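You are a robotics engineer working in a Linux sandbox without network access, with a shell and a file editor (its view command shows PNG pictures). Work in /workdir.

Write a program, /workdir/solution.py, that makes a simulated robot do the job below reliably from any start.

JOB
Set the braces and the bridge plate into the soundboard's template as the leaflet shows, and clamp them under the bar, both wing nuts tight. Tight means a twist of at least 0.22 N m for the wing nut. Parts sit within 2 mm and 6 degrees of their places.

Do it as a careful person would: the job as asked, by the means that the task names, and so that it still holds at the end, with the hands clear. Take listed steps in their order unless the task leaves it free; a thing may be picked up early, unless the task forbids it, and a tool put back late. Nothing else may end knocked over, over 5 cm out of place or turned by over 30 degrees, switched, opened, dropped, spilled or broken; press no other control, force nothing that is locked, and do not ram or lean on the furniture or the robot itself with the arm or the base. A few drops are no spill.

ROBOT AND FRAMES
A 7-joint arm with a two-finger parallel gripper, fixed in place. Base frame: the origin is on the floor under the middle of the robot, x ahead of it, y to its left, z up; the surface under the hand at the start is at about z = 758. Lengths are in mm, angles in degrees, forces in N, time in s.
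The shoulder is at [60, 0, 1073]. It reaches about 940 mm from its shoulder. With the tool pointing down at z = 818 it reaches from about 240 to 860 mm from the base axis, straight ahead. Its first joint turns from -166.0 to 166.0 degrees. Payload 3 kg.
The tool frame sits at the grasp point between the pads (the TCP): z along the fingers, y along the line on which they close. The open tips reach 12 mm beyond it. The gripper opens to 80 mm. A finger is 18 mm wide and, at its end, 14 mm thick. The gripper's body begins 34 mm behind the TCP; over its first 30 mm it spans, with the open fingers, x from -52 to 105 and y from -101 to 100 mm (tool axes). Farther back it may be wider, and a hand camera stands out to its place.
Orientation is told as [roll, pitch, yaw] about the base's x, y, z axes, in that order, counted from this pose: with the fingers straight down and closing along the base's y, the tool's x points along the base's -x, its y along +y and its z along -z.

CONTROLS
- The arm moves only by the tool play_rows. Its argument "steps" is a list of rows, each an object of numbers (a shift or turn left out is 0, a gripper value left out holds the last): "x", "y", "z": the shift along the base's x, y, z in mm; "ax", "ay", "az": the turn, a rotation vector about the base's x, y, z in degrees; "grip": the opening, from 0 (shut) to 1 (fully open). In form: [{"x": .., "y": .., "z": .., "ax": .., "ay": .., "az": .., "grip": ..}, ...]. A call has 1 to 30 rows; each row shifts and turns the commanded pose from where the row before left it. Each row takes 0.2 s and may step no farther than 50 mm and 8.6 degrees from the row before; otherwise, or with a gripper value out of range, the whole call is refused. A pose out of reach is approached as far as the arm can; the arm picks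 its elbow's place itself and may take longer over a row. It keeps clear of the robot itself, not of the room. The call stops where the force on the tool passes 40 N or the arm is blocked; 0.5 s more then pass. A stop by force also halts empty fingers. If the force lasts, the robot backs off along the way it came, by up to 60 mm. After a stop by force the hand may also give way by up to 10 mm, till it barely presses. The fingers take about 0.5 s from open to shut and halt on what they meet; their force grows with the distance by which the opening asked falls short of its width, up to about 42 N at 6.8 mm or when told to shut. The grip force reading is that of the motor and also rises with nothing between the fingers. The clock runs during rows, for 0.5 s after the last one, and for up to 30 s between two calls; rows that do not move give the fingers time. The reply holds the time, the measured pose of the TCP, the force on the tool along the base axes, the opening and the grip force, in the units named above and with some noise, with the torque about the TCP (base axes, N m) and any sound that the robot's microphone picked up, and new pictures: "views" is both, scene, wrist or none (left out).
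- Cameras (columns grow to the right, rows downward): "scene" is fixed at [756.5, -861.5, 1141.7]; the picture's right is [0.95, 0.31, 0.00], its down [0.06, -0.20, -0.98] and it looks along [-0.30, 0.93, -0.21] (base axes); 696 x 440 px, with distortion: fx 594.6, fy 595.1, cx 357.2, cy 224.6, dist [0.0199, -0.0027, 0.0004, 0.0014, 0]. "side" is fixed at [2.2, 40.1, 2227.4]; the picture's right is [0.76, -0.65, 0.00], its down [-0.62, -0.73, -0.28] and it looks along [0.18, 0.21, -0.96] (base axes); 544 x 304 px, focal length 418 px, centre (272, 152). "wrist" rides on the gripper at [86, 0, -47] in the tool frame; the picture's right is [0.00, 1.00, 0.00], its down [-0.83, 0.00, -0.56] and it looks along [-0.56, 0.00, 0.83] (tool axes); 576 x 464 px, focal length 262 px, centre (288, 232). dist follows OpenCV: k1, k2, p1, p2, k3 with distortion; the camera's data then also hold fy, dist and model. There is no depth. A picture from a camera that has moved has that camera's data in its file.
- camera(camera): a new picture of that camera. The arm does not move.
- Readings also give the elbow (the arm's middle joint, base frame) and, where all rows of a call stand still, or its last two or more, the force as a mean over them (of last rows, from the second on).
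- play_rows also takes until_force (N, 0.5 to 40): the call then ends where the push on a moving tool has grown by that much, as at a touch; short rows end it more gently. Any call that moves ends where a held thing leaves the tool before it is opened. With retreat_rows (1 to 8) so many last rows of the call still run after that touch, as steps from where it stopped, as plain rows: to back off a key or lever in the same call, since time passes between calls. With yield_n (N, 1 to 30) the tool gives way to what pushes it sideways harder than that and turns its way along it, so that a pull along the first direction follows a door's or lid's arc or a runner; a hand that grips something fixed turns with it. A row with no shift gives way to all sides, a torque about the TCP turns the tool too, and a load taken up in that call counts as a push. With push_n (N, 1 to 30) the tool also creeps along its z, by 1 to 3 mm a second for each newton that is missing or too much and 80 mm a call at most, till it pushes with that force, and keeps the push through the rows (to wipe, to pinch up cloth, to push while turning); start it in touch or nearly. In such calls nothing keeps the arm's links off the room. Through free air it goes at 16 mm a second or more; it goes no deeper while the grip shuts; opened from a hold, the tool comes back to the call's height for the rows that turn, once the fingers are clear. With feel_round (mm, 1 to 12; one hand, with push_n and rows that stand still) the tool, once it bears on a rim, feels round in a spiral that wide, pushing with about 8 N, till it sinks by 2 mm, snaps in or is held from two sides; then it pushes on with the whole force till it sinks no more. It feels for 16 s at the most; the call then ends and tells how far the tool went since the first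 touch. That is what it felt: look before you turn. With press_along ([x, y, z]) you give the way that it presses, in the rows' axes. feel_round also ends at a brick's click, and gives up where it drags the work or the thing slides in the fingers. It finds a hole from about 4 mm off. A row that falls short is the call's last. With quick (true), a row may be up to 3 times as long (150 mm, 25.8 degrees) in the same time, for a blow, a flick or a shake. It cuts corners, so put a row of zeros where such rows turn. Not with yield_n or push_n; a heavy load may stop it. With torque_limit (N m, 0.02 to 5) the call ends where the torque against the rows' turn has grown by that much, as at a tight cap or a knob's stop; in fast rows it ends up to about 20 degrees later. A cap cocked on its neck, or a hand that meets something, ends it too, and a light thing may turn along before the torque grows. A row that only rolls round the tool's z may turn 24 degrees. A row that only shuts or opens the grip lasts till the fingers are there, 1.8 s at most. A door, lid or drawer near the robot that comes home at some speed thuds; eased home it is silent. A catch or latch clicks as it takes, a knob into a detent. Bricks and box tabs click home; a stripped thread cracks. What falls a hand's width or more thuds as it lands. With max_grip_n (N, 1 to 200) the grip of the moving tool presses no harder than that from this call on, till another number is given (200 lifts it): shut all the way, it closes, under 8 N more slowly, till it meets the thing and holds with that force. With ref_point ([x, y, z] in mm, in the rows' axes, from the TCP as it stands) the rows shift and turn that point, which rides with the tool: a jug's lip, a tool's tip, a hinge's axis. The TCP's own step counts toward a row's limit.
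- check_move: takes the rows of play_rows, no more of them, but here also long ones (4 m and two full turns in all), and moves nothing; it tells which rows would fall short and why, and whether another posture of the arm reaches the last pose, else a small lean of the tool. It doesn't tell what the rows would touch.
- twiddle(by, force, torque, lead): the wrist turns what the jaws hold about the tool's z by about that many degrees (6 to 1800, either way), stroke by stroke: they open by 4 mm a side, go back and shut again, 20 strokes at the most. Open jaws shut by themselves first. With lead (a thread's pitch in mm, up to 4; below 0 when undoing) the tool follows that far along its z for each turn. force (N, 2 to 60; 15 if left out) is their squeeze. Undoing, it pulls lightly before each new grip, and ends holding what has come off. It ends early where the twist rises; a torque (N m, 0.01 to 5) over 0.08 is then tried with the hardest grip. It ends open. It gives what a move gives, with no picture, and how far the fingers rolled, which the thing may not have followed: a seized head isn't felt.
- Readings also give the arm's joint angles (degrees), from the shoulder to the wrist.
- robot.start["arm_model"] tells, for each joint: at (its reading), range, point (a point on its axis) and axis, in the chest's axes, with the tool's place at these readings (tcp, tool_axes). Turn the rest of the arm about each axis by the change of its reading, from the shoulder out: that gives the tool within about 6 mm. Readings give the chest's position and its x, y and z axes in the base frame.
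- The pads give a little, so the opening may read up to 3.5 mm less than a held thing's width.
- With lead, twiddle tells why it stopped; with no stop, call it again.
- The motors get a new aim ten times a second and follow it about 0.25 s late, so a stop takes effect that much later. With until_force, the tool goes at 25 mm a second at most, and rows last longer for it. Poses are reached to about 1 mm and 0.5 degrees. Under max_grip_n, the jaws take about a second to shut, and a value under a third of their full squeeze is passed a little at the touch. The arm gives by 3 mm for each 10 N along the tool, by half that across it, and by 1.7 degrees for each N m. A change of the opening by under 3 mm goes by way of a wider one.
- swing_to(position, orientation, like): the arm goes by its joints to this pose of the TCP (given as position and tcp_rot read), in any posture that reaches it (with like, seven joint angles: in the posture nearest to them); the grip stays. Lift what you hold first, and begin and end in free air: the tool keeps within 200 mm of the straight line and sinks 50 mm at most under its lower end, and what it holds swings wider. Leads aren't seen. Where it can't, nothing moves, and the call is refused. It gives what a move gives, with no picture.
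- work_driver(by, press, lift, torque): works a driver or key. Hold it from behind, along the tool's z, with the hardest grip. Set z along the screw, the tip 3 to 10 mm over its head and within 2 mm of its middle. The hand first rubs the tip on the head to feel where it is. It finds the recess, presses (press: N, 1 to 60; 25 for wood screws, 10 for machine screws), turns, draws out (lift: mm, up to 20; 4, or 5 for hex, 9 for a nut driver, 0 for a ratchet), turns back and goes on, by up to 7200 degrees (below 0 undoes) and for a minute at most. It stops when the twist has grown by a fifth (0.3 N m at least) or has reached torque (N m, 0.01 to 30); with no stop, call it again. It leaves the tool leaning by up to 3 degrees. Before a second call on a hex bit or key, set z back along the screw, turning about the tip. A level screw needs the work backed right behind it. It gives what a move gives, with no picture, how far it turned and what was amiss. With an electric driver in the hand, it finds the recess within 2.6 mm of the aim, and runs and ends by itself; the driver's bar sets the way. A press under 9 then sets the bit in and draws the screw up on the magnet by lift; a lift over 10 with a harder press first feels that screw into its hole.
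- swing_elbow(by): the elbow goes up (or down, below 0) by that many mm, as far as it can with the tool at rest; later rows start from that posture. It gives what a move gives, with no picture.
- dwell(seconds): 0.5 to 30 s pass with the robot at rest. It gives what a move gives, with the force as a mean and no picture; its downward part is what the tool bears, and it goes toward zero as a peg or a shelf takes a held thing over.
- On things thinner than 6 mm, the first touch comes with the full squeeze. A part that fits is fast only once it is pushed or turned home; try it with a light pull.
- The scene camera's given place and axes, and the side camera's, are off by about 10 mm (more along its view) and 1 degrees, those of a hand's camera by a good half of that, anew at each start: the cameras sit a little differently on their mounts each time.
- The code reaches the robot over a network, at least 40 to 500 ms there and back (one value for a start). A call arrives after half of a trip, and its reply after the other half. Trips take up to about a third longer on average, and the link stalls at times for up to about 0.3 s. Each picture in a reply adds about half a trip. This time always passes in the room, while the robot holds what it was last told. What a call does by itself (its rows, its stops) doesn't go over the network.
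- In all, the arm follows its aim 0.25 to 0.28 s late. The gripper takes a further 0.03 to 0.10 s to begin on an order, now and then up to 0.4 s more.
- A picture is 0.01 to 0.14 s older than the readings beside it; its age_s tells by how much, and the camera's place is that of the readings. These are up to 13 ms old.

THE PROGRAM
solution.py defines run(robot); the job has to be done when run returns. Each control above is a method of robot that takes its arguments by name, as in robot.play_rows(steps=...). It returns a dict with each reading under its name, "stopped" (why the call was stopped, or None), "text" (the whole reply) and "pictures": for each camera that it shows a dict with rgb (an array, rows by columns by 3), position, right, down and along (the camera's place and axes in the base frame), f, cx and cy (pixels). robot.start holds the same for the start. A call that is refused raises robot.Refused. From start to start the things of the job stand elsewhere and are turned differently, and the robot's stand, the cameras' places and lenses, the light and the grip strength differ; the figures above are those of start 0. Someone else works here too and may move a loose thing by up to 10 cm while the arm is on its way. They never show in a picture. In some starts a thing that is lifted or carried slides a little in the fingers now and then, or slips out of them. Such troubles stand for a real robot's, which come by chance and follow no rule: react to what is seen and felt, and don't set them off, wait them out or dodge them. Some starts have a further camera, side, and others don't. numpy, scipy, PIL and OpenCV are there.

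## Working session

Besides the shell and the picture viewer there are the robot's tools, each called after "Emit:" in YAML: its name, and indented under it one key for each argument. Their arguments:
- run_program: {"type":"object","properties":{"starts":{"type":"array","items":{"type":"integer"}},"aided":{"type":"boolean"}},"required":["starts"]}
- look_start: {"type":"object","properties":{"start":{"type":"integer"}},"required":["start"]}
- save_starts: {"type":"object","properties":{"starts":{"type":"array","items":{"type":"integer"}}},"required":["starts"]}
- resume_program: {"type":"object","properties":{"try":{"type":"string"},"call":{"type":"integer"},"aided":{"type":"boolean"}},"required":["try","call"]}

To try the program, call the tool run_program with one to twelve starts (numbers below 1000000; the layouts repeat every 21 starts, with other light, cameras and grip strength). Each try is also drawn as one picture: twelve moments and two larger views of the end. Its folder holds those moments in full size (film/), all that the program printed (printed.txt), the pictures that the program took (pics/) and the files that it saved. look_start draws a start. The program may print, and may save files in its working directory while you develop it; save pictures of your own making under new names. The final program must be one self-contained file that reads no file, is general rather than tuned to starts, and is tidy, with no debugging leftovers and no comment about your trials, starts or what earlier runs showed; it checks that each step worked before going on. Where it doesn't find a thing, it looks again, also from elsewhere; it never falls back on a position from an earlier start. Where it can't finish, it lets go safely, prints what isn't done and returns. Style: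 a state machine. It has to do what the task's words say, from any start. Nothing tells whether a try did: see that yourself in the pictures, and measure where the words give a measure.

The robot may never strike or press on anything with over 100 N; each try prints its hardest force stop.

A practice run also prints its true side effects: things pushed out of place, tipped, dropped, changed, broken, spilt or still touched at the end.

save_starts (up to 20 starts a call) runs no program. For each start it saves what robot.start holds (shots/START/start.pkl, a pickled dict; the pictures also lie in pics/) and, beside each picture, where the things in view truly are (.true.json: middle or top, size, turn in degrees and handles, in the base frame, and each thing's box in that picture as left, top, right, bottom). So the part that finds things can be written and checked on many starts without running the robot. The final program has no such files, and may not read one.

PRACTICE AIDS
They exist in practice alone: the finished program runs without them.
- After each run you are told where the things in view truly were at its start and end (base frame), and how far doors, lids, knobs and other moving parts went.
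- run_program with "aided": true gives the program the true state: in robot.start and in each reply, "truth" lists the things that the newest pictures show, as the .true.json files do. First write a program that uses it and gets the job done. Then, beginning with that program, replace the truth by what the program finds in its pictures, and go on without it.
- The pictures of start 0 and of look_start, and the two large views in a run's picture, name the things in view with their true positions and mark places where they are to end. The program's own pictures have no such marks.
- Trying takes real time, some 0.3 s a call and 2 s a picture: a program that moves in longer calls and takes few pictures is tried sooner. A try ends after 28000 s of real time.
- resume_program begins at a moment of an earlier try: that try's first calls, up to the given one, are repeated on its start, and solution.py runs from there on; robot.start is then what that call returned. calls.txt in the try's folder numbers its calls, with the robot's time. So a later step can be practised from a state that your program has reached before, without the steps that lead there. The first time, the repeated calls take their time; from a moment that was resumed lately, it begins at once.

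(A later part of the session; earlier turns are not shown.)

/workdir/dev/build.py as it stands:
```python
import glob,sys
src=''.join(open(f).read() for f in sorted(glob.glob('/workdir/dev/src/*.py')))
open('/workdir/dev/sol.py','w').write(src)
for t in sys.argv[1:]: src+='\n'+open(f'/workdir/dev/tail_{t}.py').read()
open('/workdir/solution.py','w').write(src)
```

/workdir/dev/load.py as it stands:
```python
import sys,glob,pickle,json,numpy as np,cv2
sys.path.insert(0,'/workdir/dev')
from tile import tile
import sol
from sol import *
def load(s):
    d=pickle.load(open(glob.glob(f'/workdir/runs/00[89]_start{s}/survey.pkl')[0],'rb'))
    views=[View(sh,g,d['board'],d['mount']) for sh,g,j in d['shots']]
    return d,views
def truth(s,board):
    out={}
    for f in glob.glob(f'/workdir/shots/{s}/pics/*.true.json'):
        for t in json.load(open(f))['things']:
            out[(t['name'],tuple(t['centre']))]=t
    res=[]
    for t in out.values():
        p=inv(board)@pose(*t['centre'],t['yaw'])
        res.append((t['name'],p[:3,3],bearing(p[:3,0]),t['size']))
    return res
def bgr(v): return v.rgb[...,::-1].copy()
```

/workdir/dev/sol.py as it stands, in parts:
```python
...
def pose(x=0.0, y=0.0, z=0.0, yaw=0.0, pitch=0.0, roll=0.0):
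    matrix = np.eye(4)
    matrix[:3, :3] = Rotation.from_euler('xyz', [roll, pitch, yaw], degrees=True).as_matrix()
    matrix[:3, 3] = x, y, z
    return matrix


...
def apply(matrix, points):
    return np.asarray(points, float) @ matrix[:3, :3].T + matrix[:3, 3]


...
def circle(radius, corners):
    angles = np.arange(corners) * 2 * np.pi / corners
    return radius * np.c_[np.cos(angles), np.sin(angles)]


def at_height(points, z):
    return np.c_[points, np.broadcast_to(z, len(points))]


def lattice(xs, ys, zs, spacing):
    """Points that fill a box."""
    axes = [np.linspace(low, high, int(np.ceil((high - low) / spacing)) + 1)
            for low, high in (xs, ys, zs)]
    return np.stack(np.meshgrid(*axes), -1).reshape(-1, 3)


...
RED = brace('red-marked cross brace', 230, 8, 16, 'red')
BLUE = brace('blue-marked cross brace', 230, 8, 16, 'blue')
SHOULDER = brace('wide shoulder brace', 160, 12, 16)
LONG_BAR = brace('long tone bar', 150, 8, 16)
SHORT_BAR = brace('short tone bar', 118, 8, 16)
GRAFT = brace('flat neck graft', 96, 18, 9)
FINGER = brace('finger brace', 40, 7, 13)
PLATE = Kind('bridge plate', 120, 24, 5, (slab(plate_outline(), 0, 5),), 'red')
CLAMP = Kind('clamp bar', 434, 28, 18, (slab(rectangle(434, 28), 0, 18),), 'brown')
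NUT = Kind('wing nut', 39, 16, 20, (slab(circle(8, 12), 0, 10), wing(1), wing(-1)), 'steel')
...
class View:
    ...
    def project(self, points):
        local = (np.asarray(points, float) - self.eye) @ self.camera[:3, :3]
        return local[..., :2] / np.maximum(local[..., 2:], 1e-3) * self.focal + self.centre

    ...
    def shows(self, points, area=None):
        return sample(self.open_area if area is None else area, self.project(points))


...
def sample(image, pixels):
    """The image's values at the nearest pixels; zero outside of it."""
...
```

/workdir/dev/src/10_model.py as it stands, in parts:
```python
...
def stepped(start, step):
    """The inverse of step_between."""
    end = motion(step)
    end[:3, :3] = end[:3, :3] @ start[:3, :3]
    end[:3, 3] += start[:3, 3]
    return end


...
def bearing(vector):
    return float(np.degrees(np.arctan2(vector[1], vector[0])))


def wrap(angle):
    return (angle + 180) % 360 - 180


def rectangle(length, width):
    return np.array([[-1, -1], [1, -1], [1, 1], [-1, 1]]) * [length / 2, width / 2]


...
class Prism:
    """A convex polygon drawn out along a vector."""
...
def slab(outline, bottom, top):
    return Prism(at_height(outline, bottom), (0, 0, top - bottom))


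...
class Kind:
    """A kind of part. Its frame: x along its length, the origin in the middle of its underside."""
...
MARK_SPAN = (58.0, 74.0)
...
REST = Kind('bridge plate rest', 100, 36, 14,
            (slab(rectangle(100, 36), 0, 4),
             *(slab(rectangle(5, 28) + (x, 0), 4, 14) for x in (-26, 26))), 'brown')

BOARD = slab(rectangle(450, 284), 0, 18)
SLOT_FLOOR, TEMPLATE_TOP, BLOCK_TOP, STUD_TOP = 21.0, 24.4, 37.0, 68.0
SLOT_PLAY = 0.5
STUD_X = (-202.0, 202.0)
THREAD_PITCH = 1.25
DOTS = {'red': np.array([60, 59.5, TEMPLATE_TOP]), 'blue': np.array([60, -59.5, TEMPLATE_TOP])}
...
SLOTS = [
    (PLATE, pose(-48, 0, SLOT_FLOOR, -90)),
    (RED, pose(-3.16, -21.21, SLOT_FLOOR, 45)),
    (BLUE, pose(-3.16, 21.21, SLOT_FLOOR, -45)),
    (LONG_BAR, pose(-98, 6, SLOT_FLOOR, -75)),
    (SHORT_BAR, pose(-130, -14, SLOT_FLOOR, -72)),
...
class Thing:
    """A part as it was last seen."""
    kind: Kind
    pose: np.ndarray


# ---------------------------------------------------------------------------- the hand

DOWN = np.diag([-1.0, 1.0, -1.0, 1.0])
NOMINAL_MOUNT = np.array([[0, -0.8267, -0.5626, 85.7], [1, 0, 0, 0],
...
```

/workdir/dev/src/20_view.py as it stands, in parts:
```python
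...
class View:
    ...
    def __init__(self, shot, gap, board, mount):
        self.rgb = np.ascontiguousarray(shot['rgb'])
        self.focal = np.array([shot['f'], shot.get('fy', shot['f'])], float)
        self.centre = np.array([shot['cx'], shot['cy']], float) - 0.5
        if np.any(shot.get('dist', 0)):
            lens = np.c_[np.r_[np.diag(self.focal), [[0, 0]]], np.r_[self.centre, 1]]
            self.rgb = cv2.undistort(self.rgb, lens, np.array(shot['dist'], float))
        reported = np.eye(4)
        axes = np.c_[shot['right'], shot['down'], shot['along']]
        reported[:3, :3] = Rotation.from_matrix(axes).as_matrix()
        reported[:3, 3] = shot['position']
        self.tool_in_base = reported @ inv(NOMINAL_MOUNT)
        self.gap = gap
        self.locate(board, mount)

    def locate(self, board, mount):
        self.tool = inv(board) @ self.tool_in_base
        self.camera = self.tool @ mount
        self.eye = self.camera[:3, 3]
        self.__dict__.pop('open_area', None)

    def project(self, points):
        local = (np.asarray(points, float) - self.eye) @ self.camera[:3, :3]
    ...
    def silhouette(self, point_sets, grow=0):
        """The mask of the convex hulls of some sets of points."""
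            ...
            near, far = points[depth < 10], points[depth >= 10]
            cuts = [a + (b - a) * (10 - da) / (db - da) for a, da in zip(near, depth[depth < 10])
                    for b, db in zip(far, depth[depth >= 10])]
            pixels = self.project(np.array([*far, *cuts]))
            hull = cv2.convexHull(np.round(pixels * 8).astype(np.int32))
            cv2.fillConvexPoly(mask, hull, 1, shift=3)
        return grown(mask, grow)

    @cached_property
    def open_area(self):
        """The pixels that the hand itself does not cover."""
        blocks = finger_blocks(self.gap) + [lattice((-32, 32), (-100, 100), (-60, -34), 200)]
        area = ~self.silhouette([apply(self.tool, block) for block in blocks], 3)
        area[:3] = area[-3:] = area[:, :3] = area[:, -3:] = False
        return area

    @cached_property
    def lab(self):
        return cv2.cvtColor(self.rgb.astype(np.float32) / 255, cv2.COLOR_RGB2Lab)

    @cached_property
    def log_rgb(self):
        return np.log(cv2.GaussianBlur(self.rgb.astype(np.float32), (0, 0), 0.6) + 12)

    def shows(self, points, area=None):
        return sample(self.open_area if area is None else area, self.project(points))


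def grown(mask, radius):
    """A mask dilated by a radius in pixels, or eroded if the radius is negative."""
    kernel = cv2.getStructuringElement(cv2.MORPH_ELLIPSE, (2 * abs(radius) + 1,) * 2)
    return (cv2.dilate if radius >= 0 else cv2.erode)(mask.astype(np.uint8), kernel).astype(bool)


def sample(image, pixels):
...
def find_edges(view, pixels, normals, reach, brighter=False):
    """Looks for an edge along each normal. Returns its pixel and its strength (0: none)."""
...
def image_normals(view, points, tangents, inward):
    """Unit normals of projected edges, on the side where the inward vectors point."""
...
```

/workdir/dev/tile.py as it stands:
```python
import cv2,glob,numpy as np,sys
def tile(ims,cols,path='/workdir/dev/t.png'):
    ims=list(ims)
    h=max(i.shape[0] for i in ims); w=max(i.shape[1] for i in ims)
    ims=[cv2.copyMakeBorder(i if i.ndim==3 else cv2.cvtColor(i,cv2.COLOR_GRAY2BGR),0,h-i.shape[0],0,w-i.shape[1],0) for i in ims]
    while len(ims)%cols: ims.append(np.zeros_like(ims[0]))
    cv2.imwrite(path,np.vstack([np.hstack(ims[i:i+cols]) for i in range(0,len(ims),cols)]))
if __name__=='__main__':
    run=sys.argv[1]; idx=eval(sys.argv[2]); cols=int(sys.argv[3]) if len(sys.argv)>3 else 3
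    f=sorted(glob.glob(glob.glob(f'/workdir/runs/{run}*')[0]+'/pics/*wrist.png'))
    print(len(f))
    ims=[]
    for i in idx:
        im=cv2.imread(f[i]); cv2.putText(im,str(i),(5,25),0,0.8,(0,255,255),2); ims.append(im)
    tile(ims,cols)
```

View /workdir/dev/t.png

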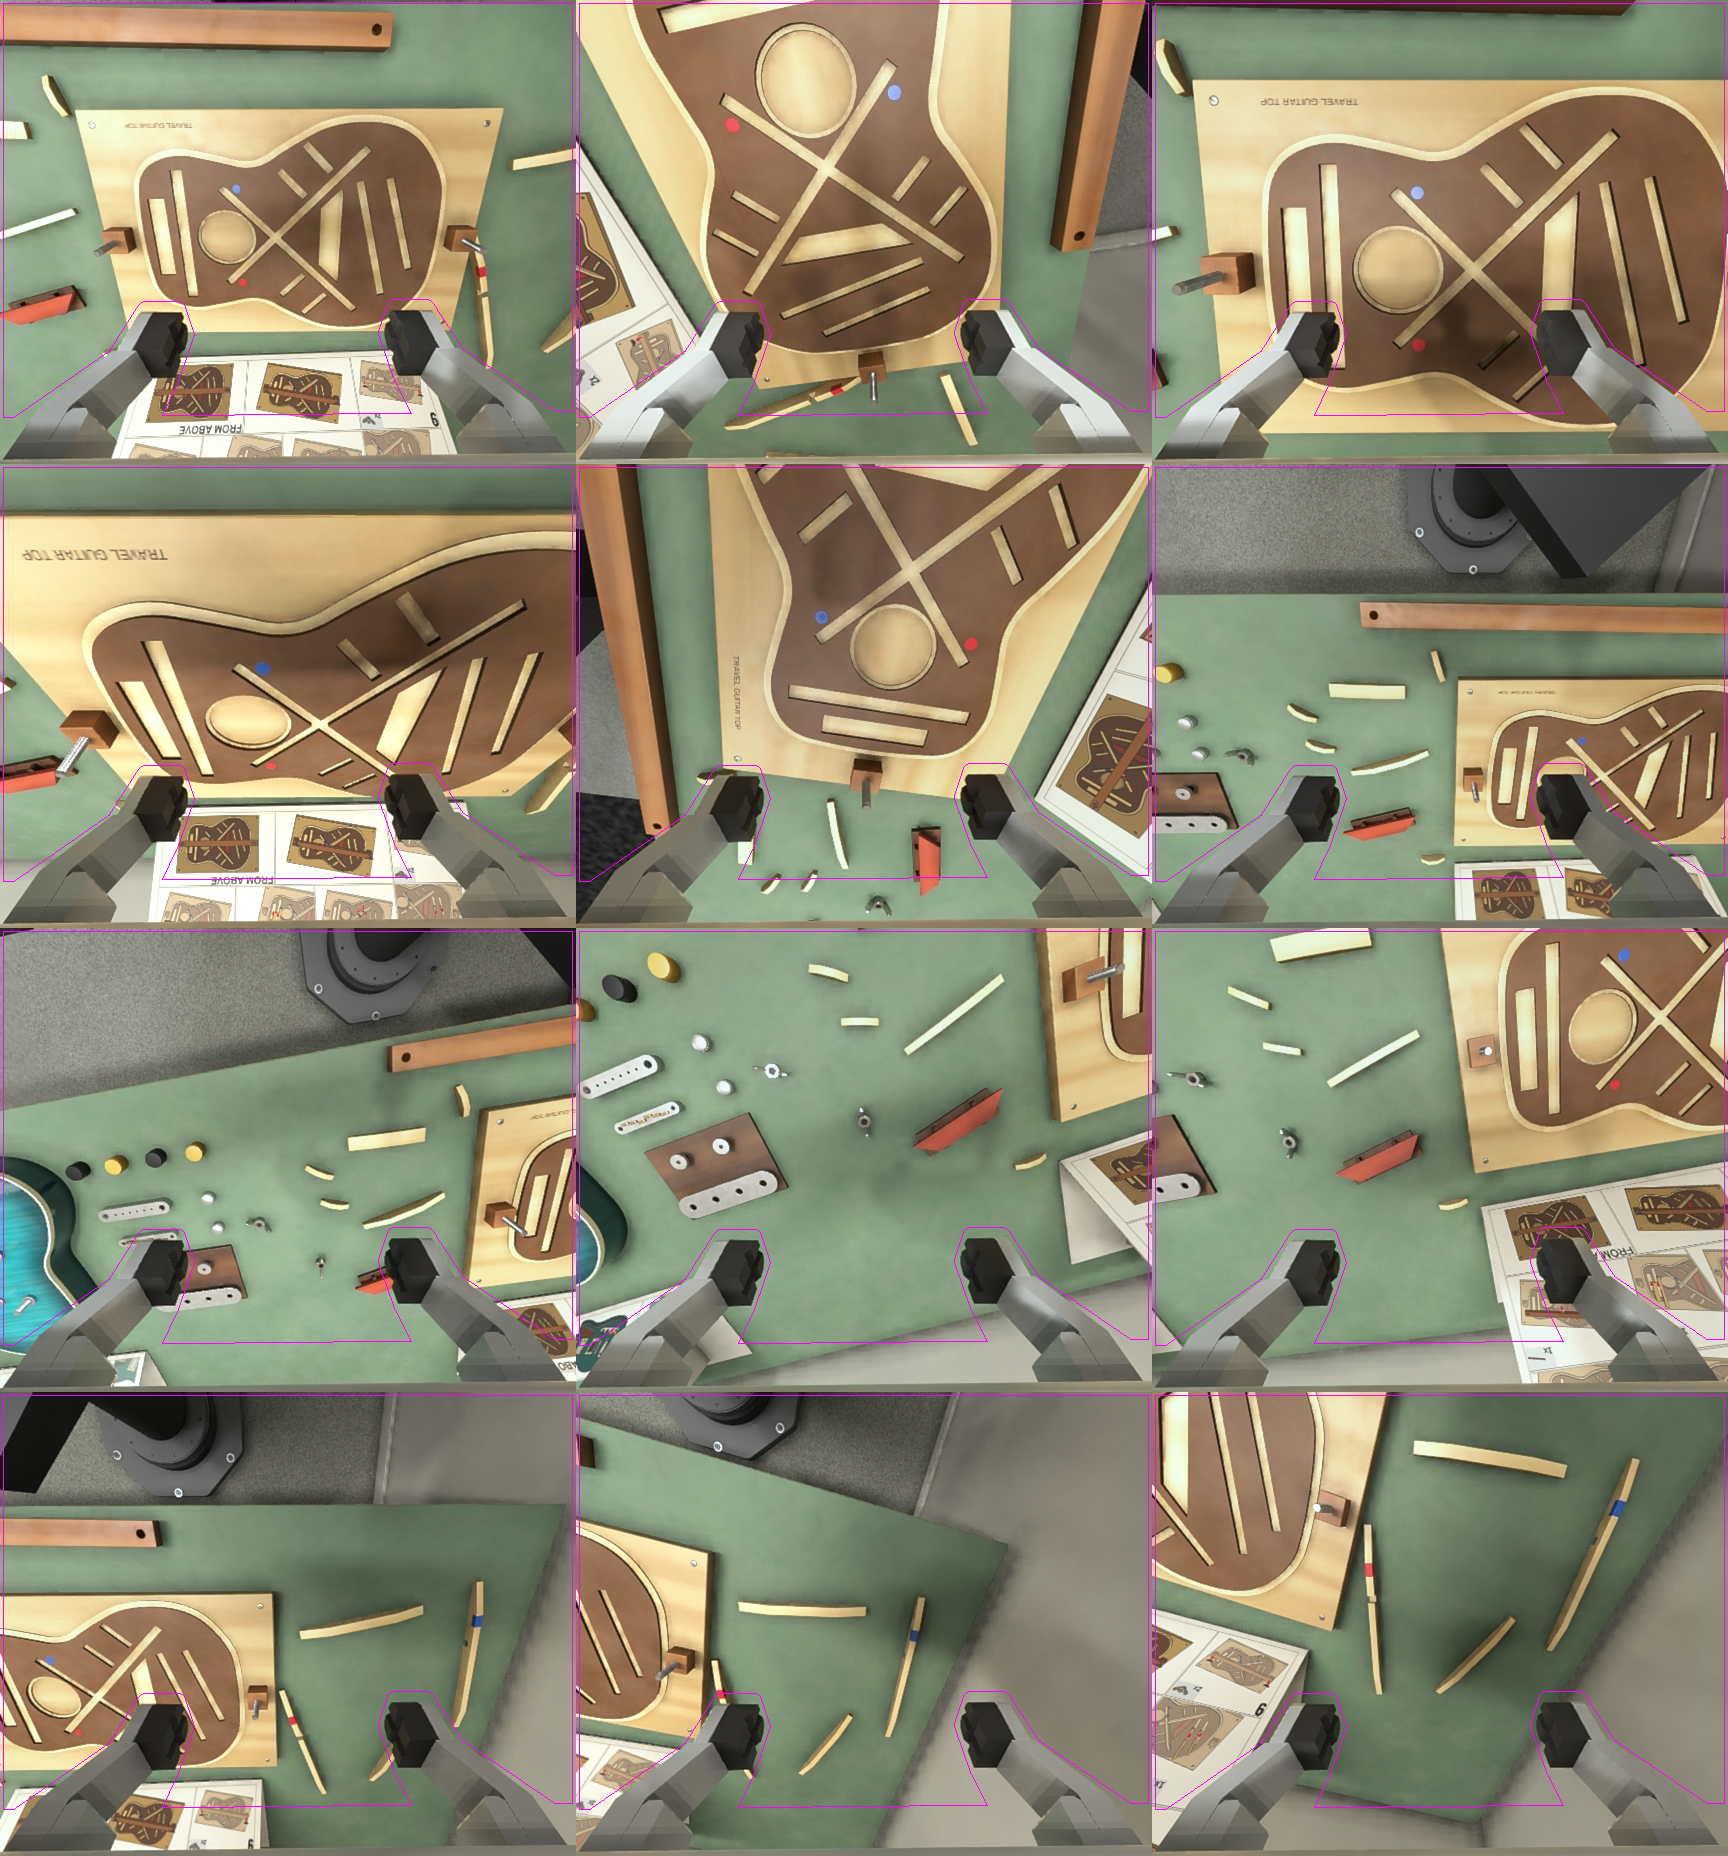

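```bash
cd /workdir; cat > dev/a.py <<'E'
from load import *
names={k.name:k for k in (RED,BLUE,SHOULDER,LONG_BAR,SHORT_BAR,GRAFT,FINGER,PLATE,CLAMP,NUT)}
np.set_printoptions(precision=2,suppress=True,linewidth=200)
for s in range(21):
    d,vs=load(s); vs=vs[-7:]
    ring=at_height(np.concatenate([np.c_[np.linspace(-235,235,60),np.full(60,y)] for y in (-152,)]+[np.c_[np.full(40,x),np.linspace(-150,150,40)] for x in (-240,240,-300,300)]),0)
    def ch(v,pts):
        c=sample(v.log_rgb,v.project(pts))[v.shows(pts)]
        return np.c_[c[:,1]-c[:,0],c[:,1]-c[:,2],c[:,1]]
    tone=np.median(np.concatenate([ch(v,ring) for v in vs]),0)
    out={}
    for n,p,yaw,size in truth(s,d['board']):
        if n not in names: continue
        k=names[n]
        if k is NUT: pts=at_height(circle(6,12),10)+[*p[:2],0]
        else: pts=apply(pose(*p,yaw+(90 if k is PLATE else 0)),lattice((-k.length/6,k.length/6),(0,0),(k.height/2,k.height/2),2))
        out.setdefault(k.colour,[]).append(np.median(np.concatenate([ch(v,pts) for v in vs]),0))
    print(s,tone,*[f'{c[:3]} {np.min(out[c]-tone,0)}{np.max(out[c]-tone,0) if len(out[c])>1 else ""}' for c in sorted(out)])
E
cd dev; python3 a.py
```

```text
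0 [0.1  0.23 4.73] bro [-0.38  0.04  0.19] red [-0.83  0.05 -0.22] spr [-0.3   0.02  0.23][-0.15  0.19  0.75] ste [-0.15 -0.16  0.06][-0.13 -0.08  0.66]
1 [0.08 0.25 4.82] bro [-0.42  0.08  0.17] red [-0.88  0.09 -0.29] spr [-0.31  0.04  0.1 ][-0.15  0.19  0.69] ste [-0.14 -0.12  0.13][-0.13 -0.11  0.24]
2 [0.14 0.21 5.  ] bro [-0.46  0.1  -0.03] red [-0.88  0.09 -0.36] spr [-0.31  0.05  0.14][-0.14  0.2   0.59] ste [-0.14 -0.15  0.02][-0.14 -0.12  0.25]
3 [0.18 0.18 4.96] bro [-0.44  0.1   0.07] red [-0.74  0.01 -0.05] spr [-0.3  -0.08  0.15][-0.15  0.2   0.63] ste [-0.16 -0.09  0.02][-0.15 -0.07  0.08]
4 [0.05 0.26 4.68] bro [-0.44  0.09  0.03] red [-0.81  0.04 -0.09] spr [-0.29  0.01  0.32][-0.13  0.19  0.74] ste [-0.15 -0.15  0.09][-0.14 -0.09  0.35]
5 [0.08 0.26 4.79] bro [-0.48  0.13 -0.11] red [-0.77  0.01 -0.04] spr [-0.31  0.04  0.11][-0.16  0.2   0.69] ste [-0.15 -0.22  0.24][-0.1  -0.14  0.65]
6 [0.06 0.25 4.64] bro [-0.41  0.04  0.15] red [-0.88  0.08 -0.27] spr [-0.31  0.08  0.26][-0.24  0.21  0.7 ] ste [-0.16 -0.1   0.14][-0.15 -0.1   0.15]
7 [0.15 0.22 4.74] bro [-0.47  0.11 -0.01] red [-0.84  0.06 -0.2 ] spr [-0.28  0.05  0.2 ][-0.16  0.17  0.73] ste [-0.15 -0.12  0.08][-0.15 -0.08  0.18]
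8 [0.07 0.24 4.85] bro [-0.46  0.1  -0.03] red [-0.76  0.02 -0.16] spr [-0.28 -0.13  0.28][-0.07  0.19  0.66] ste [-0.13 -0.15  0.07][-0.13 -0.11  0.32]
9 [0.13 0.19 5.01] bro [-0.47  0.13 -0.01] red [-0.85  0.07 -0.28] spr [-0.29 -0.13  0.14][-0.13  0.19  0.57] ste [-0.14 -0.14  0.15][-0.14 -0.11  0.41]
10 [0.13 0.21 4.79] bro [-0.47  0.11  0.07] red [-0.81  0.04 -0.08] spr [-0.3   0.05  0.35][-0.17  0.19  0.74] ste [-0.15 -0.16  0.41][-0.13 -0.14  0.48]
11 [0.09 0.2  4.85] bro [-0.48  0.1  -0.04] red [-0.8   0.02 -0.17] spr [-0.3   0.02  0.12][-0.14  0.22  0.67] ste [-0.14 -0.15  0.04][-0.14 -0.09  0.56]
12 [0.12 0.21 4.86] bro [-0.48  0.13  0.13] red [-0.76  0.01 -0.01] spr [-0.29 -0.08  0.16][-0.12  0.18  0.73] ste [-0.16 -0.15  0.11][-0.14 -0.09  0.49]
13 [0.05 0.25 4.72] bro [-0.41  0.08  0.08] red [-0.84  0.06 -0.24] spr [-0.28  0.05  0.27][-0.19  0.19  0.68] ste [-0.15 -0.13  0.18][-0.14 -0.13  0.31]
14 [0.09 0.23 4.95] bro [-0.39  0.06  0.2 ] red [-0.79  0.02 -0.15] spr [-0.28 -0.03  0.14][-0.1   0.17  0.62] ste [-0.14 -0.12  0.01][-0.13 -0.1   0.24]
15 [0.14 0.19 5.03] bro [-0.44  0.15 -0.03] red [-0.81  0.04 -0.34] spr [-0.27 -0.11  0.32][-0.08  0.17  0.53] ste [-0.14 -0.12  0.06][-0.13 -0.11  0.17]
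16 [0.08 0.18 4.81] bro [-0.49  0.13  0.01] red [-0.85  0.06 -0.19] spr [-0.3   0.05  0.11][-0.11  0.2   0.74] ste [-0.15 -0.12  0.05][-0.15 -0.09  0.09]
17 [0.08 0.27 4.64] bro [-0.45  0.1   0.07] red [-0.82  0.04 -0.14] spr [-0.3   0.07  0.33][-0.2   0.2   0.75] ste [-0.14 -0.16  0.45][-0.13 -0.14  0.66]
18 [0.08 0.19 4.88] bro [-0.43  0.07 -0.3 ] red [-0.81  0.04 -0.2 ] spr [-0.29 -0.11  0.35][-0.08  0.2   0.68] ste [-0.13 -0.15  0.08][-0.11 -0.08  0.61]
19 [0.1  0.17 4.98] bro [-0.36  0.01  0.24] red [-0.79  0.04 -0.14] spr [-0.29 -0.11  0.13][-0.11  0.19  0.54] ste [-0.14 -0.11  0.04][-0.13 -0.1   0.07]
20 [0.1  0.22 4.67] bro [-0.48  0.17  0.05] red [-0.82  0.03 -0.11] spr [-0.3   0.06  0.16][-0.19  0.17  0.77] ste [-0.15 -0.16  0.24][-0.13 -0.11  0.67]
```

```bash
cd /workdir; cat > dev/a.py <<'E'
from load import *
ims=[]
for s,i in ((4,-6),(13,-4),(18,-6),(8,-2)):
    d,vs=load(s); v=vs[i]
    r,g,b=np.moveaxis(v.log_rgb,-1,0)
    ims+=[bgr(v),cv2.applyColorMap(np.clip((g-r)*500+128,0,255).astype(np.uint8),cv2.COLORMAP_JET),cv2.applyColorMap(np.clip((g-b)*500+28,0,255).astype(np.uint8),cv2.COLORMAP_JET)]
tile(ims,3)
E
cd dev; python3 a.py
```

```text
(no output)
```

View /workdir/dev/t.png

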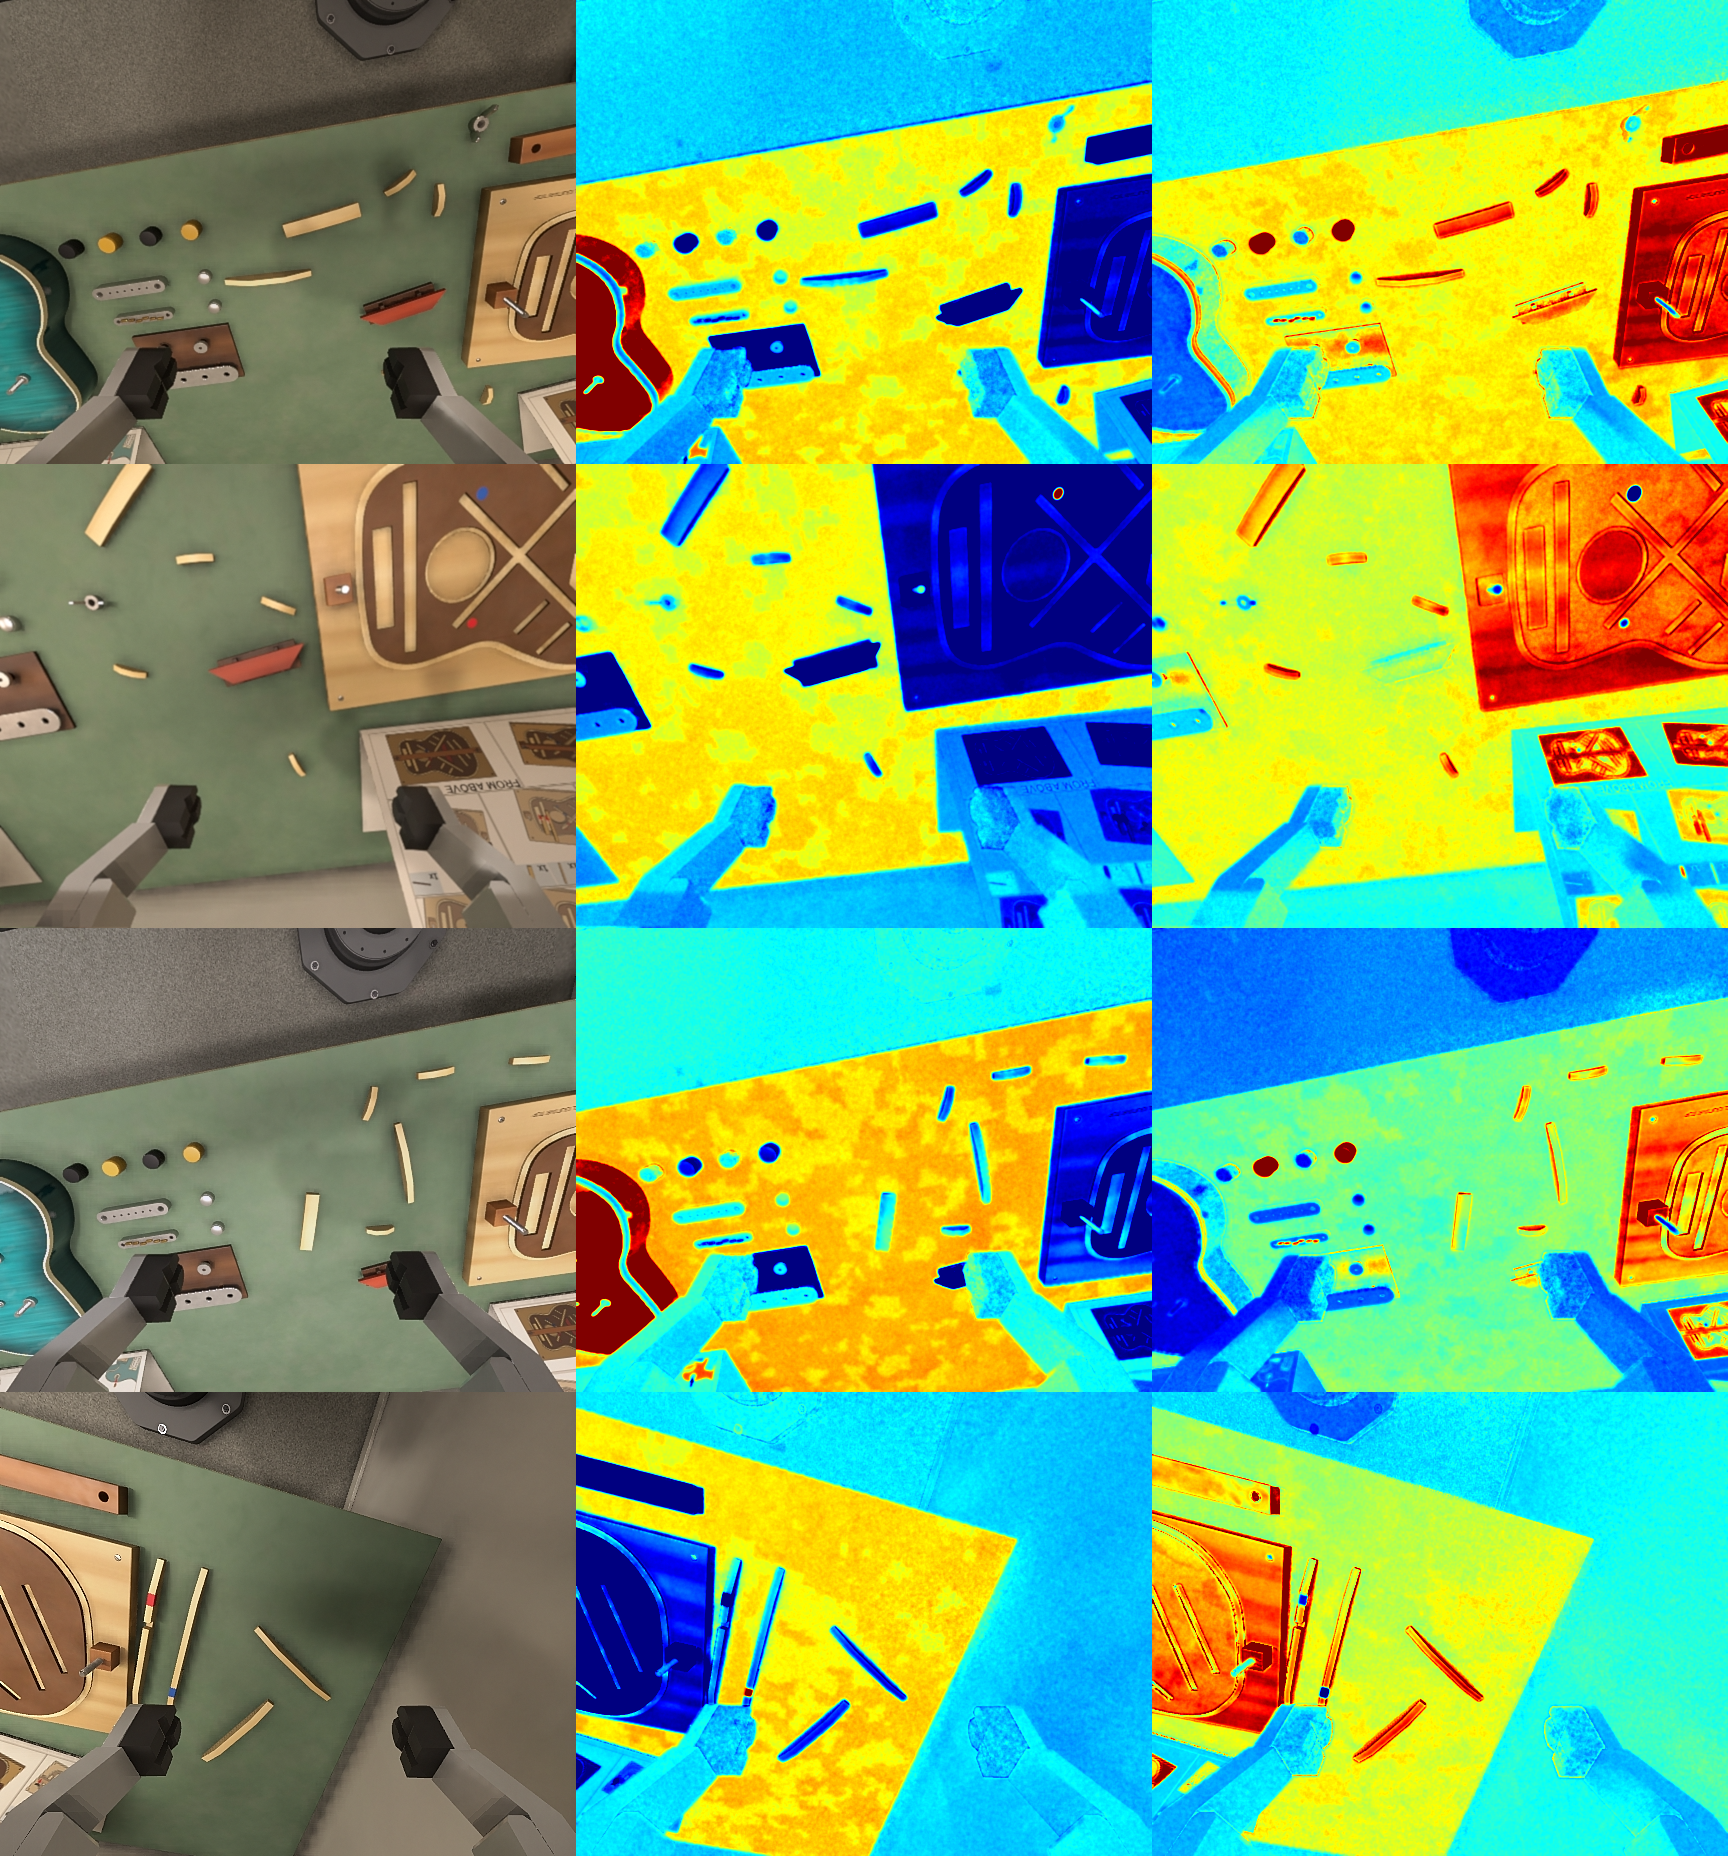

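```bash
cd /workdir; python3 - <<'E'
import re
p='dev/src/20_view.py'; s=open(p).read()
s=s.replace("""        if np.any(shot.get('dist', 0)):
            lens = np.c_[np.r_[np.diag(self.focal), [[0, 0]]], np.r_[self.centre, 1]]
            self.rgb = cv2.undistort(self.rgb, lens, np.array(shot['dist'], float))
""","""        self.lens = np.c_[np.r_[np.diag(self.focal), [[0, 0]]], np.r_[self.centre, 1]]
        if np.any(shot.get('dist', 0)):
            self.rgb = cv2.undistort(self.rgb, self.lens, np.array(shot['dist'], float))
""")
s=s.replace("""        self.eye = self.camera[:3, 3]
        self.__dict__.pop('open_area', None)
""","""        self.eye = self.camera[:3, 3]
        for name in ('open_area', 'fixture', 'tint', 'bare'):
            self.__dict__.pop(name, None)
""")
s=s.replace("""    def shows(self, points, area=None):""","""    @cached_property
    def fixture(self):
        \"\"\"The pixels of the work board and its studs.\"\"\"
        return self.silhouette([solid.corners for solid in FIXTURE], 2)

    @cached_property
    def tint(self):
        \"\"\"How much redder, and how much bluer, each pixel is than the green bench.\"\"\"
        chroma = self.log_rgb[..., [0, 2]] - self.log_rgb[..., [1]]
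        bench = self.silhouette([lattice((-540, 540), (-220, 260), (0, 0), 2000)])
        samples = chroma[bench & self.open_area & ~self.fixture]
        if len(samples) < 500:
            return np.ones_like(chroma)
        tone = np.median(samples[samples[:, 0] <= np.median(samples[:, 0])], axis=0)
        return chroma - np.median(samples[norm(samples - tone, axis=1) < 0.08], axis=0)

    @cached_property
    def bare(self):
        \"\"\"The pixels that show the bare bench.\"\"\"
        green = (np.abs(self.tint[..., 0]) < 0.075) & (np.abs(self.tint[..., 1]) < 0.1)
        light = self.log_rgb[..., 1]
        usual = (cv2.blur(light * green, (15, 15)) /
                 np.maximum(cv2.blur(green.astype(np.float32), (15, 15)), 1e-3))
        return green & (np.abs(light - usual) < 0.2)

    def shows(self, points, area=None):""")
open(p,'w').write(s)
p='dev/src/10_model.py'; s=open(p).read()
s=s.replace("""BOARD = slab(rectangle(450, 284), 0, 18)
SLOT_FLOOR, TEMPLATE_TOP, BLOCK_TOP, STUD_TOP = 21.0, 24.4, 37.0, 68.0
SLOT_PLAY = 0.5
STUD_X = (-202.0, 202.0)
""","""LEAFLET = Kind('leaflet', 420, 1, 265,
               (Prism([(-210, 0, 0), (210, 0, 0), (210, 135, 265), (-210, 135, 265)], (0, 1, 0)),),
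               'white')

BOARD_TOP, SLOT_FLOOR, TEMPLATE_TOP, BLOCK_TOP, STUD_TOP = 18.0, 21.0, 24.4, 37.0, 68.0
SLOT_PLAY = 0.5
STUD_X = (-202.0, 202.0)
FIXTURE = [slab(rectangle(450, 284), 0, BOARD_TOP),
           *(slab(rectangle(24, 28) + (x, 0), BOARD_TOP, BLOCK_TOP) for x in STUD_X),
           *(slab(circle(4, 8) + (x, 0), BLOCK_TOP, STUD_TOP) for x in STUD_X)]
""")
s=s.replace("""    kind: Kind
    pose: np.ndarray
""","""    kind: Kind
    pose: np.ndarray

    @property
    def corners(self):
        return [apply(self.pose, solid.corners) for solid in self.kind.solids]
""")
open(p,'w').write(s)
E
cat > dev/src/30_fit.py <<'E'
# ---------------------------------------------------------------------------- fitting parts

def outline(thing, view):
    """Points on the edges that bound a thing in a picture, with tangents and inward vectors."""
    eye = apply(inv(thing.pose), view.eye)
    samples = []
    for solid in thing.kind.solids:
        facing = [(eye - face[0]) @ normal > 0 for face, normal in zip(solid.faces, solid.normals)]
        for first, second, left, right in solid.edges:
            if facing[left] != facing[right]:
                a, b = solid.corners[[first, second]]
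                length = norm(b - a)
                count = int(np.clip(np.sqrt(length), 1, 12))
                inward = -solid.normals[left] - solid.normals[right]
                samples += [(a + (b - a) * (k + 1) / (count + 1), (b - a) / length, inward)
                            for k in range(count)]
    return np.moveaxis(np.array(samples), 1, 0)


def match_outline(thing, view, reach, area):
    """Looks for a thing's outline. Returns its points (own frame), normals, pixels, strengths."""
    points, tangents, inward = outline(thing, view)
    turn = thing.pose[:3, :3].T
    pixels, normals = image_normals(view, apply(thing.pose, points), tangents @ turn, inward @ turn)
    seen = sample(area, pixels)
    if len(thing.kind.solids) > 1:
        seen &= ~sample(view.silhouette(thing.corners), pixels - 2 * normals)
    found, strength = find_edges(view, pixels[seen], normals[seen], reach)
    return points[seen], normals[seen], found, strength


def fit(thing, views, slack, reaches=(3, 2, 1.5), areas=None):
    """Moves a thing onto its edges in some views, and tells how well they bear it out (0 to 1).

    The slack is the likely error of its shift and turn, along the axes of the board.
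    """
    slack = np.asarray(slack, float)
    areas = areas or [view.open_area for view in views]

    def misfit(x, matches):
        place = stepped(thing.pose, x * slack)
        return np.concatenate([np.sum((view.project(apply(place, points)) - found) * normals, axis=1)
                               for view, points, normals, found, _ in matches])

    x = np.zeros(6)
    for reach in reaches:
        moved = Thing(thing.kind, stepped(thing.pose, x * slack))
        matches = [(view, *match_outline(moved, view, reach, area))
                   for view, area in zip(views, areas)]
        strong = np.concatenate([match[4] for match in matches]) > 4
        if strong.sum() < 6:
            return thing, 0.0
        x = least_squares(lambda x: np.r_[misfit(x, matches)[strong], 0.3 * x], x,
                          loss='cauchy', f_scale=0.5, max_nfev=12).x
    points = np.concatenate([match[1] for match in matches])
    borne = strong & (np.abs(misfit(x, matches)) < 0.9)
    end = np.abs(points[:, 0]) > thing.kind.length / 2 - 1
    groups = [end & (points[:, 0] > 0), end & (points[:, 0] < 0),
              ~end & (points[:, 1] > 0), ~end & (points[:, 1] <= 0)]
    shares = [(borne[group].sum() + 0.6) / (group.sum() + 1) for group in groups]
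    return Thing(thing.kind, stepped(thing.pose, x * slack)), float(np.prod(shares) ** 0.5)


def near_views(views, point, limit=420):
    return [view for view in views if norm(view.eye - point) < limit and view.shows(point[None])[0]]


def tint_at(views, points):
    """The median tint of some points."""
    values = [sample(view.tint, view.project(points))[view.shows(points)] for view in views]
    values = np.concatenate(values)
    return np.median(values, axis=0) if len(values) else np.full(2, np.nan)


def core(thing, span=None):
    """Points well inside a thing, solid by solid, or within a span of its length."""
    if span:
        top = thing.kind.height
        return apply(thing.pose, lattice((span[0] + 3, span[1] - 3), (-1, 1), (top - 3, top - 1), 2))
    return [np.concatenate([corners.mean(0) + share * (corners - corners.mean(0))
                            for share in (0.3, 0.7)]) for corners in thing.corners]


def filling(thing, views):
    """The share of a thing's emptiest solid that is seen to cover the bench."""
    shares = []
    for points in core(thing):
        seen = sum(view.shows(points).sum() for view in views)
        covered = sum(view.shows(points, view.open_area & ~view.bare).sum() for view in views)
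        shares.append(covered / max(seen, 1))
    return min(shares)


def has_colour(thing, views):
    """Whether a thing shows the colour of its kind, and its mark at the right end."""
    red, blue = tint_at(views, core(thing)[0])
    ranges = {'spruce': (0.05, 0.42, -0.32, 0.15), 'brown': (0.3, 0.62, -0.3, 0.05),
              'red': (0.62, 1.5, -0.3, 0.2), 'steel': (0.03, 0.22, 0.02, 0.35)}[thing.kind.colour]
    if not (ranges[0] < red < ranges[1] and ranges[2] < blue < ranges[3]):
        return False
    if thing.kind.mark:
        red, blue = tint_at(views, core(thing, MARK_SPAN))
        return red > 0.55 if thing.kind.mark == 'red' else blue > 0.25
    return True


# ---------------------------------------------------------------------------- the bench

MAP_ORIGIN, MAP_SHAPE = np.array([-720.0, -340.0]), (760, 1440)
ON_FLAT = (4, 4, 0, 0, 0, 4)


def carve(views, z):
    """Maps, in cells of 1 mm, of where the views show room and where matter at a height."""
    free, filled = np.zeros((2, *MAP_SHAPE), bool)
    for view in views:
        homography = view.lens @ (inv(view.camera) @ pose(*MAP_ORIGIN, z))[:3, [0, 1, 3]]
        labels = np.where(view.bare, 1, 2 * ~view.fixture) * view.open_area
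        cells = cv2.warpPerspective(labels.astype(np.uint8), homography, MAP_SHAPE[::-1],
                                    flags=cv2.WARP_INVERSE_MAP | cv2.INTER_NEAREST)
        free |= cells == 1
        filled |= cells == 2
    return free, filled & ~free


def footprint(point_sets, grow=0):
    """The map of the convex hulls of some sets of points."""
    mask = np.zeros(MAP_SHAPE, np.uint8)
    for points in point_sets:
        hull = cv2.convexHull(np.round((points[:, :2] - MAP_ORIGIN) * 8).astype(np.int32))
        cv2.fillConvexPoly(mask, hull, 1, shift=3)
    return grown(mask, grow)


def find_leaflet(views):
    """The leaflet stands behind the board and shows as a pale sheet."""
    border = np.array([(x, 0, 0) for x in np.linspace(-205, 205, 16)] +
                      [(x, 0.51 * z, z) for x in (-210, 210) for z in range(10, 130, 15)])
    inward = np.where(border[:, 2:] == 0, (0, 0.45, 0.89), -np.sign(border) * (1, 0, 0))
    places = np.array([pose(x, y, 0, yaw) for x, y, yaw in
                       product(range(-160, 161, 5), range(145, 300, 5), range(-20, 21, 2))])
    score = np.zeros(len(places))
    for view in views:
        paper = view.open_area & ~view.fixture & (view.tint[..., 0] > 0.07) & (view.tint[..., 1] > 0.04)
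        if paper.any():
            light = np.where(paper, view.lab[..., 0] / 100, 0)
            inner, outer = (view.project(np.einsum('nij,kj->nki', places[:, :3, :3], border + side * inward)
                                         + places[:, None, :3, 3]) for side in (4, -4))
            contrast = np.clip(sample(light, inner) - sample(light, outer), 0, None)
            score += np.sum(contrast * sample(view.open_area, outer), axis=1)
    return fit(Thing(LEAFLET, places[score.argmax()]), views, ON_FLAT, (4, 3, 2))[0]


def blob_directions(blob):
    """The directions of a blob's long straight borders."""
    contour = max(cv2.findContours(blob, cv2.RETR_EXTERNAL, cv2.CHAIN_APPROX_NONE)[0], key=len)
    box = cv2.boxPoints(cv2.minAreaRect(contour))
    corners = cv2.approxPolyDP(contour, 2.5, True)[:, 0]
    sides = sorted(np.roll(corners, -1, 0) - corners, key=norm, reverse=True)
    directions = [bearing(max(box[1] - box[0], box[2] - box[1], key=norm))]
    for side in sides:
        if norm(side) > 25 and all(abs(wrap(2 * (bearing(side) - d))) > 8 for d in directions):
            directions.append(bearing(side))
    return directions[:4]


def guesses(kind, blob, free, origin):
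    """Poses in which a kind of part would fill a blob of the map."""
    merit = blob.astype(np.float32) - 2 * free
    centre = np.array(blob.shape[::-1]) / 2
    if kind is NUT:
        peak = cv2.minMaxLoc(cv2.GaussianBlur(merit, (0, 0), 5))[3]
        return [pose(*(origin + peak), 0, yaw) for yaw in range(0, 180, 10)]
    length, width = (REST.length, PLATE.width) if kind is PLATE else (kind.length, kind.width)
    places = []
    for yaw in blob_directions(blob):
        turn = cv2.getRotationMatrix2D(tuple(centre), yaw, 1)
        level = cv2.warpAffine(merit, turn, blob.shape[::-1])
        means = cv2.blur(cv2.GaussianBlur(level, (0, 0), 2.5), (length | 1, width | 1),
                         borderType=cv2.BORDER_CONSTANT)
        _, best, _, peak = cv2.minMaxLoc(means)
        if best > 0.0:
            x, y = origin + cv2.invertAffineTransform(turn) @ (*peak, 1)
            flips = (0, 180) if kind.mark or kind is PLATE else (0,)
            heights = (REST.height, 0) if kind is PLATE else (0,)
            places += [pose(x, y, z, yaw + flip) for flip in flips for z in heights]
    return places


def find_things(views, wanted, region):
    """Finds parts of the wanted kinds (a list, with repeats) within a region of the map."""
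    free, filled = carve(views, 3)
    filled = cv2.morphologyEx((filled & region).astype(np.uint8), cv2.MORPH_OPEN, np.ones((2, 2)))
    count, labels, stats, _ = cv2.connectedComponentsWithStats(grown(filled, 1).astype(np.uint8))
    found = []
    for i in range(1, count):
        left, top, width, height, area = stats[i]
        size = int(np.hypot(width, height)) + 24
        corner = np.array([left + (width - size) // 2, top + (height - size) // 2])
        shift = np.c_[np.eye(2), -corner]
        blob, room = (cv2.warpAffine(mask.astype(np.uint8), shift, (size, size))
                      for mask in (labels == i, free))
        for kind in dict.fromkeys(wanted):
            if area < 0.2 * kind.length * kind.width or size < 0.8 * kind.length:
                continue
            things = [Thing(kind, place) for place in guesses(kind, blob, room, MAP_ORIGIN + corner)]
            if kind is NUT:
                things = [max(things, key=lambda thing: filling(thing, views))]
            for thing in things:
                near = near_views(views, thing.pose[:3, 3])
                if near and filling(thing, near) > 0.6 and has_colour(thing, near):
                    found.append(fit(thing, near, ON_FLAT))
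    things, taken = [], np.zeros(MAP_SHAPE, bool)
    for thing, support in sorted(found, key=lambda pair: -pair[1]):
        cells = footprint(thing.corners)
        needed = wanted.count(thing.kind) > sum(other.kind is thing.kind for other in things)
        thing.support = support
        if support > 0.3 and needed and taken[cells].mean() < 0.2:
            things.append(thing)
            taken |= cells
    find_things.all = found
    return things


E
python3 dev/build.py survey; cat > dev/a.py <<'E'
from load import *
import time
WANT=[k for k,_ in SLOTS]+[CLAMP,NUT,NUT]
for s in map(int,sys.argv[1:]):
    d,vs=load(s); vs=vs[-12:]
    t=time.time(); leaf=find_leaflet(vs); t1=time.time()-t
    free,filled=carve(vs,0)
    wall=np.flatnonzero(free.sum(0)>60)[0]; front=np.flatnonzero(free.sum(1)>200)[0]
    region=np.zeros(MAP_SHAPE,bool); region[front+3:,wall+3:]=True
    region&=~footprint([FIXTURE[0].corners],1)&~footprint(leaf.corners,3)
    t=time.time(); th=find_things(vs,WANT,region); t2=time.time()-t
    tr=truth(s,d['board'])
    print(s,f'{t1:.1f}s {t2:.1f}s wall',wall+MAP_ORIGIN[0],'front',front+MAP_ORIGIN[1],'n',len(th),'leaf',leaf.pose[:2,3].round(1),round(bearing(leaf.pose[:3,0]),1),[( (inv(leaf.pose)@[*p,1])[:2].round(0),round(y,0)) for n,p,y,_ in tr if n=='leaflet'])
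    for n,p,y,size in tr:
        c=[x for x in th if x.kind.name==n]
        if n not in [k.name for k in WANT]: continue
        x=min(c,key=lambda x:norm(x.pose[:2,3]-p[:2]),default=None)
        if x is None or norm(x.pose[:2,3]-p[:2])>10: print('   MISSING',n,p.round(0),[(a.kind.name,round(b,2)) for a,b in find_things.all if norm(a.pose[:2,3]-p[:2])<30]); continue
        e=x.pose[:2,3]-p[:2]; ey=wrap(2*(bearing(x.pose[:3,0])-y-(90 if x.kind is PLATE else 0)))/2
        if norm(e)>1.5 or abs(ey)>2.5 or x.support<0.5: print('   ',n,p[:2].round(0),e.round(1),round(ey,1),round(x.support,2))
    free,filled=carve(vs,3)
    im=np.zeros((*MAP_SHAPE,3),np.uint8); im[free]=(60,120,60); im[filled]=(200,200,200)
    for x in th+[leaf]:
        c,_=cv2.findContours(footprint(x.corners).astype(np.uint8),0,1); cv2.drawContours(im,c,-1,(0,0,255),1)
    cv2.imwrite('t.png',im[::-1])
E
cd dev; python3 a.py 15
```

```text
15 28.6s 8.0s wall -560.0 front -240.0 n 12 leaf [ 13.4 198.7] 1.7 [(array([-1., 91.]), 2.0)]
   MISSING red-marked cross brace [-270.  114.    8.] [('red-marked cross brace', 0.19), ('flat neck graft', 0.07), ('wide shoulder brace', 0.07)]
   MISSING wing nut [524. -27.  10.] []
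```

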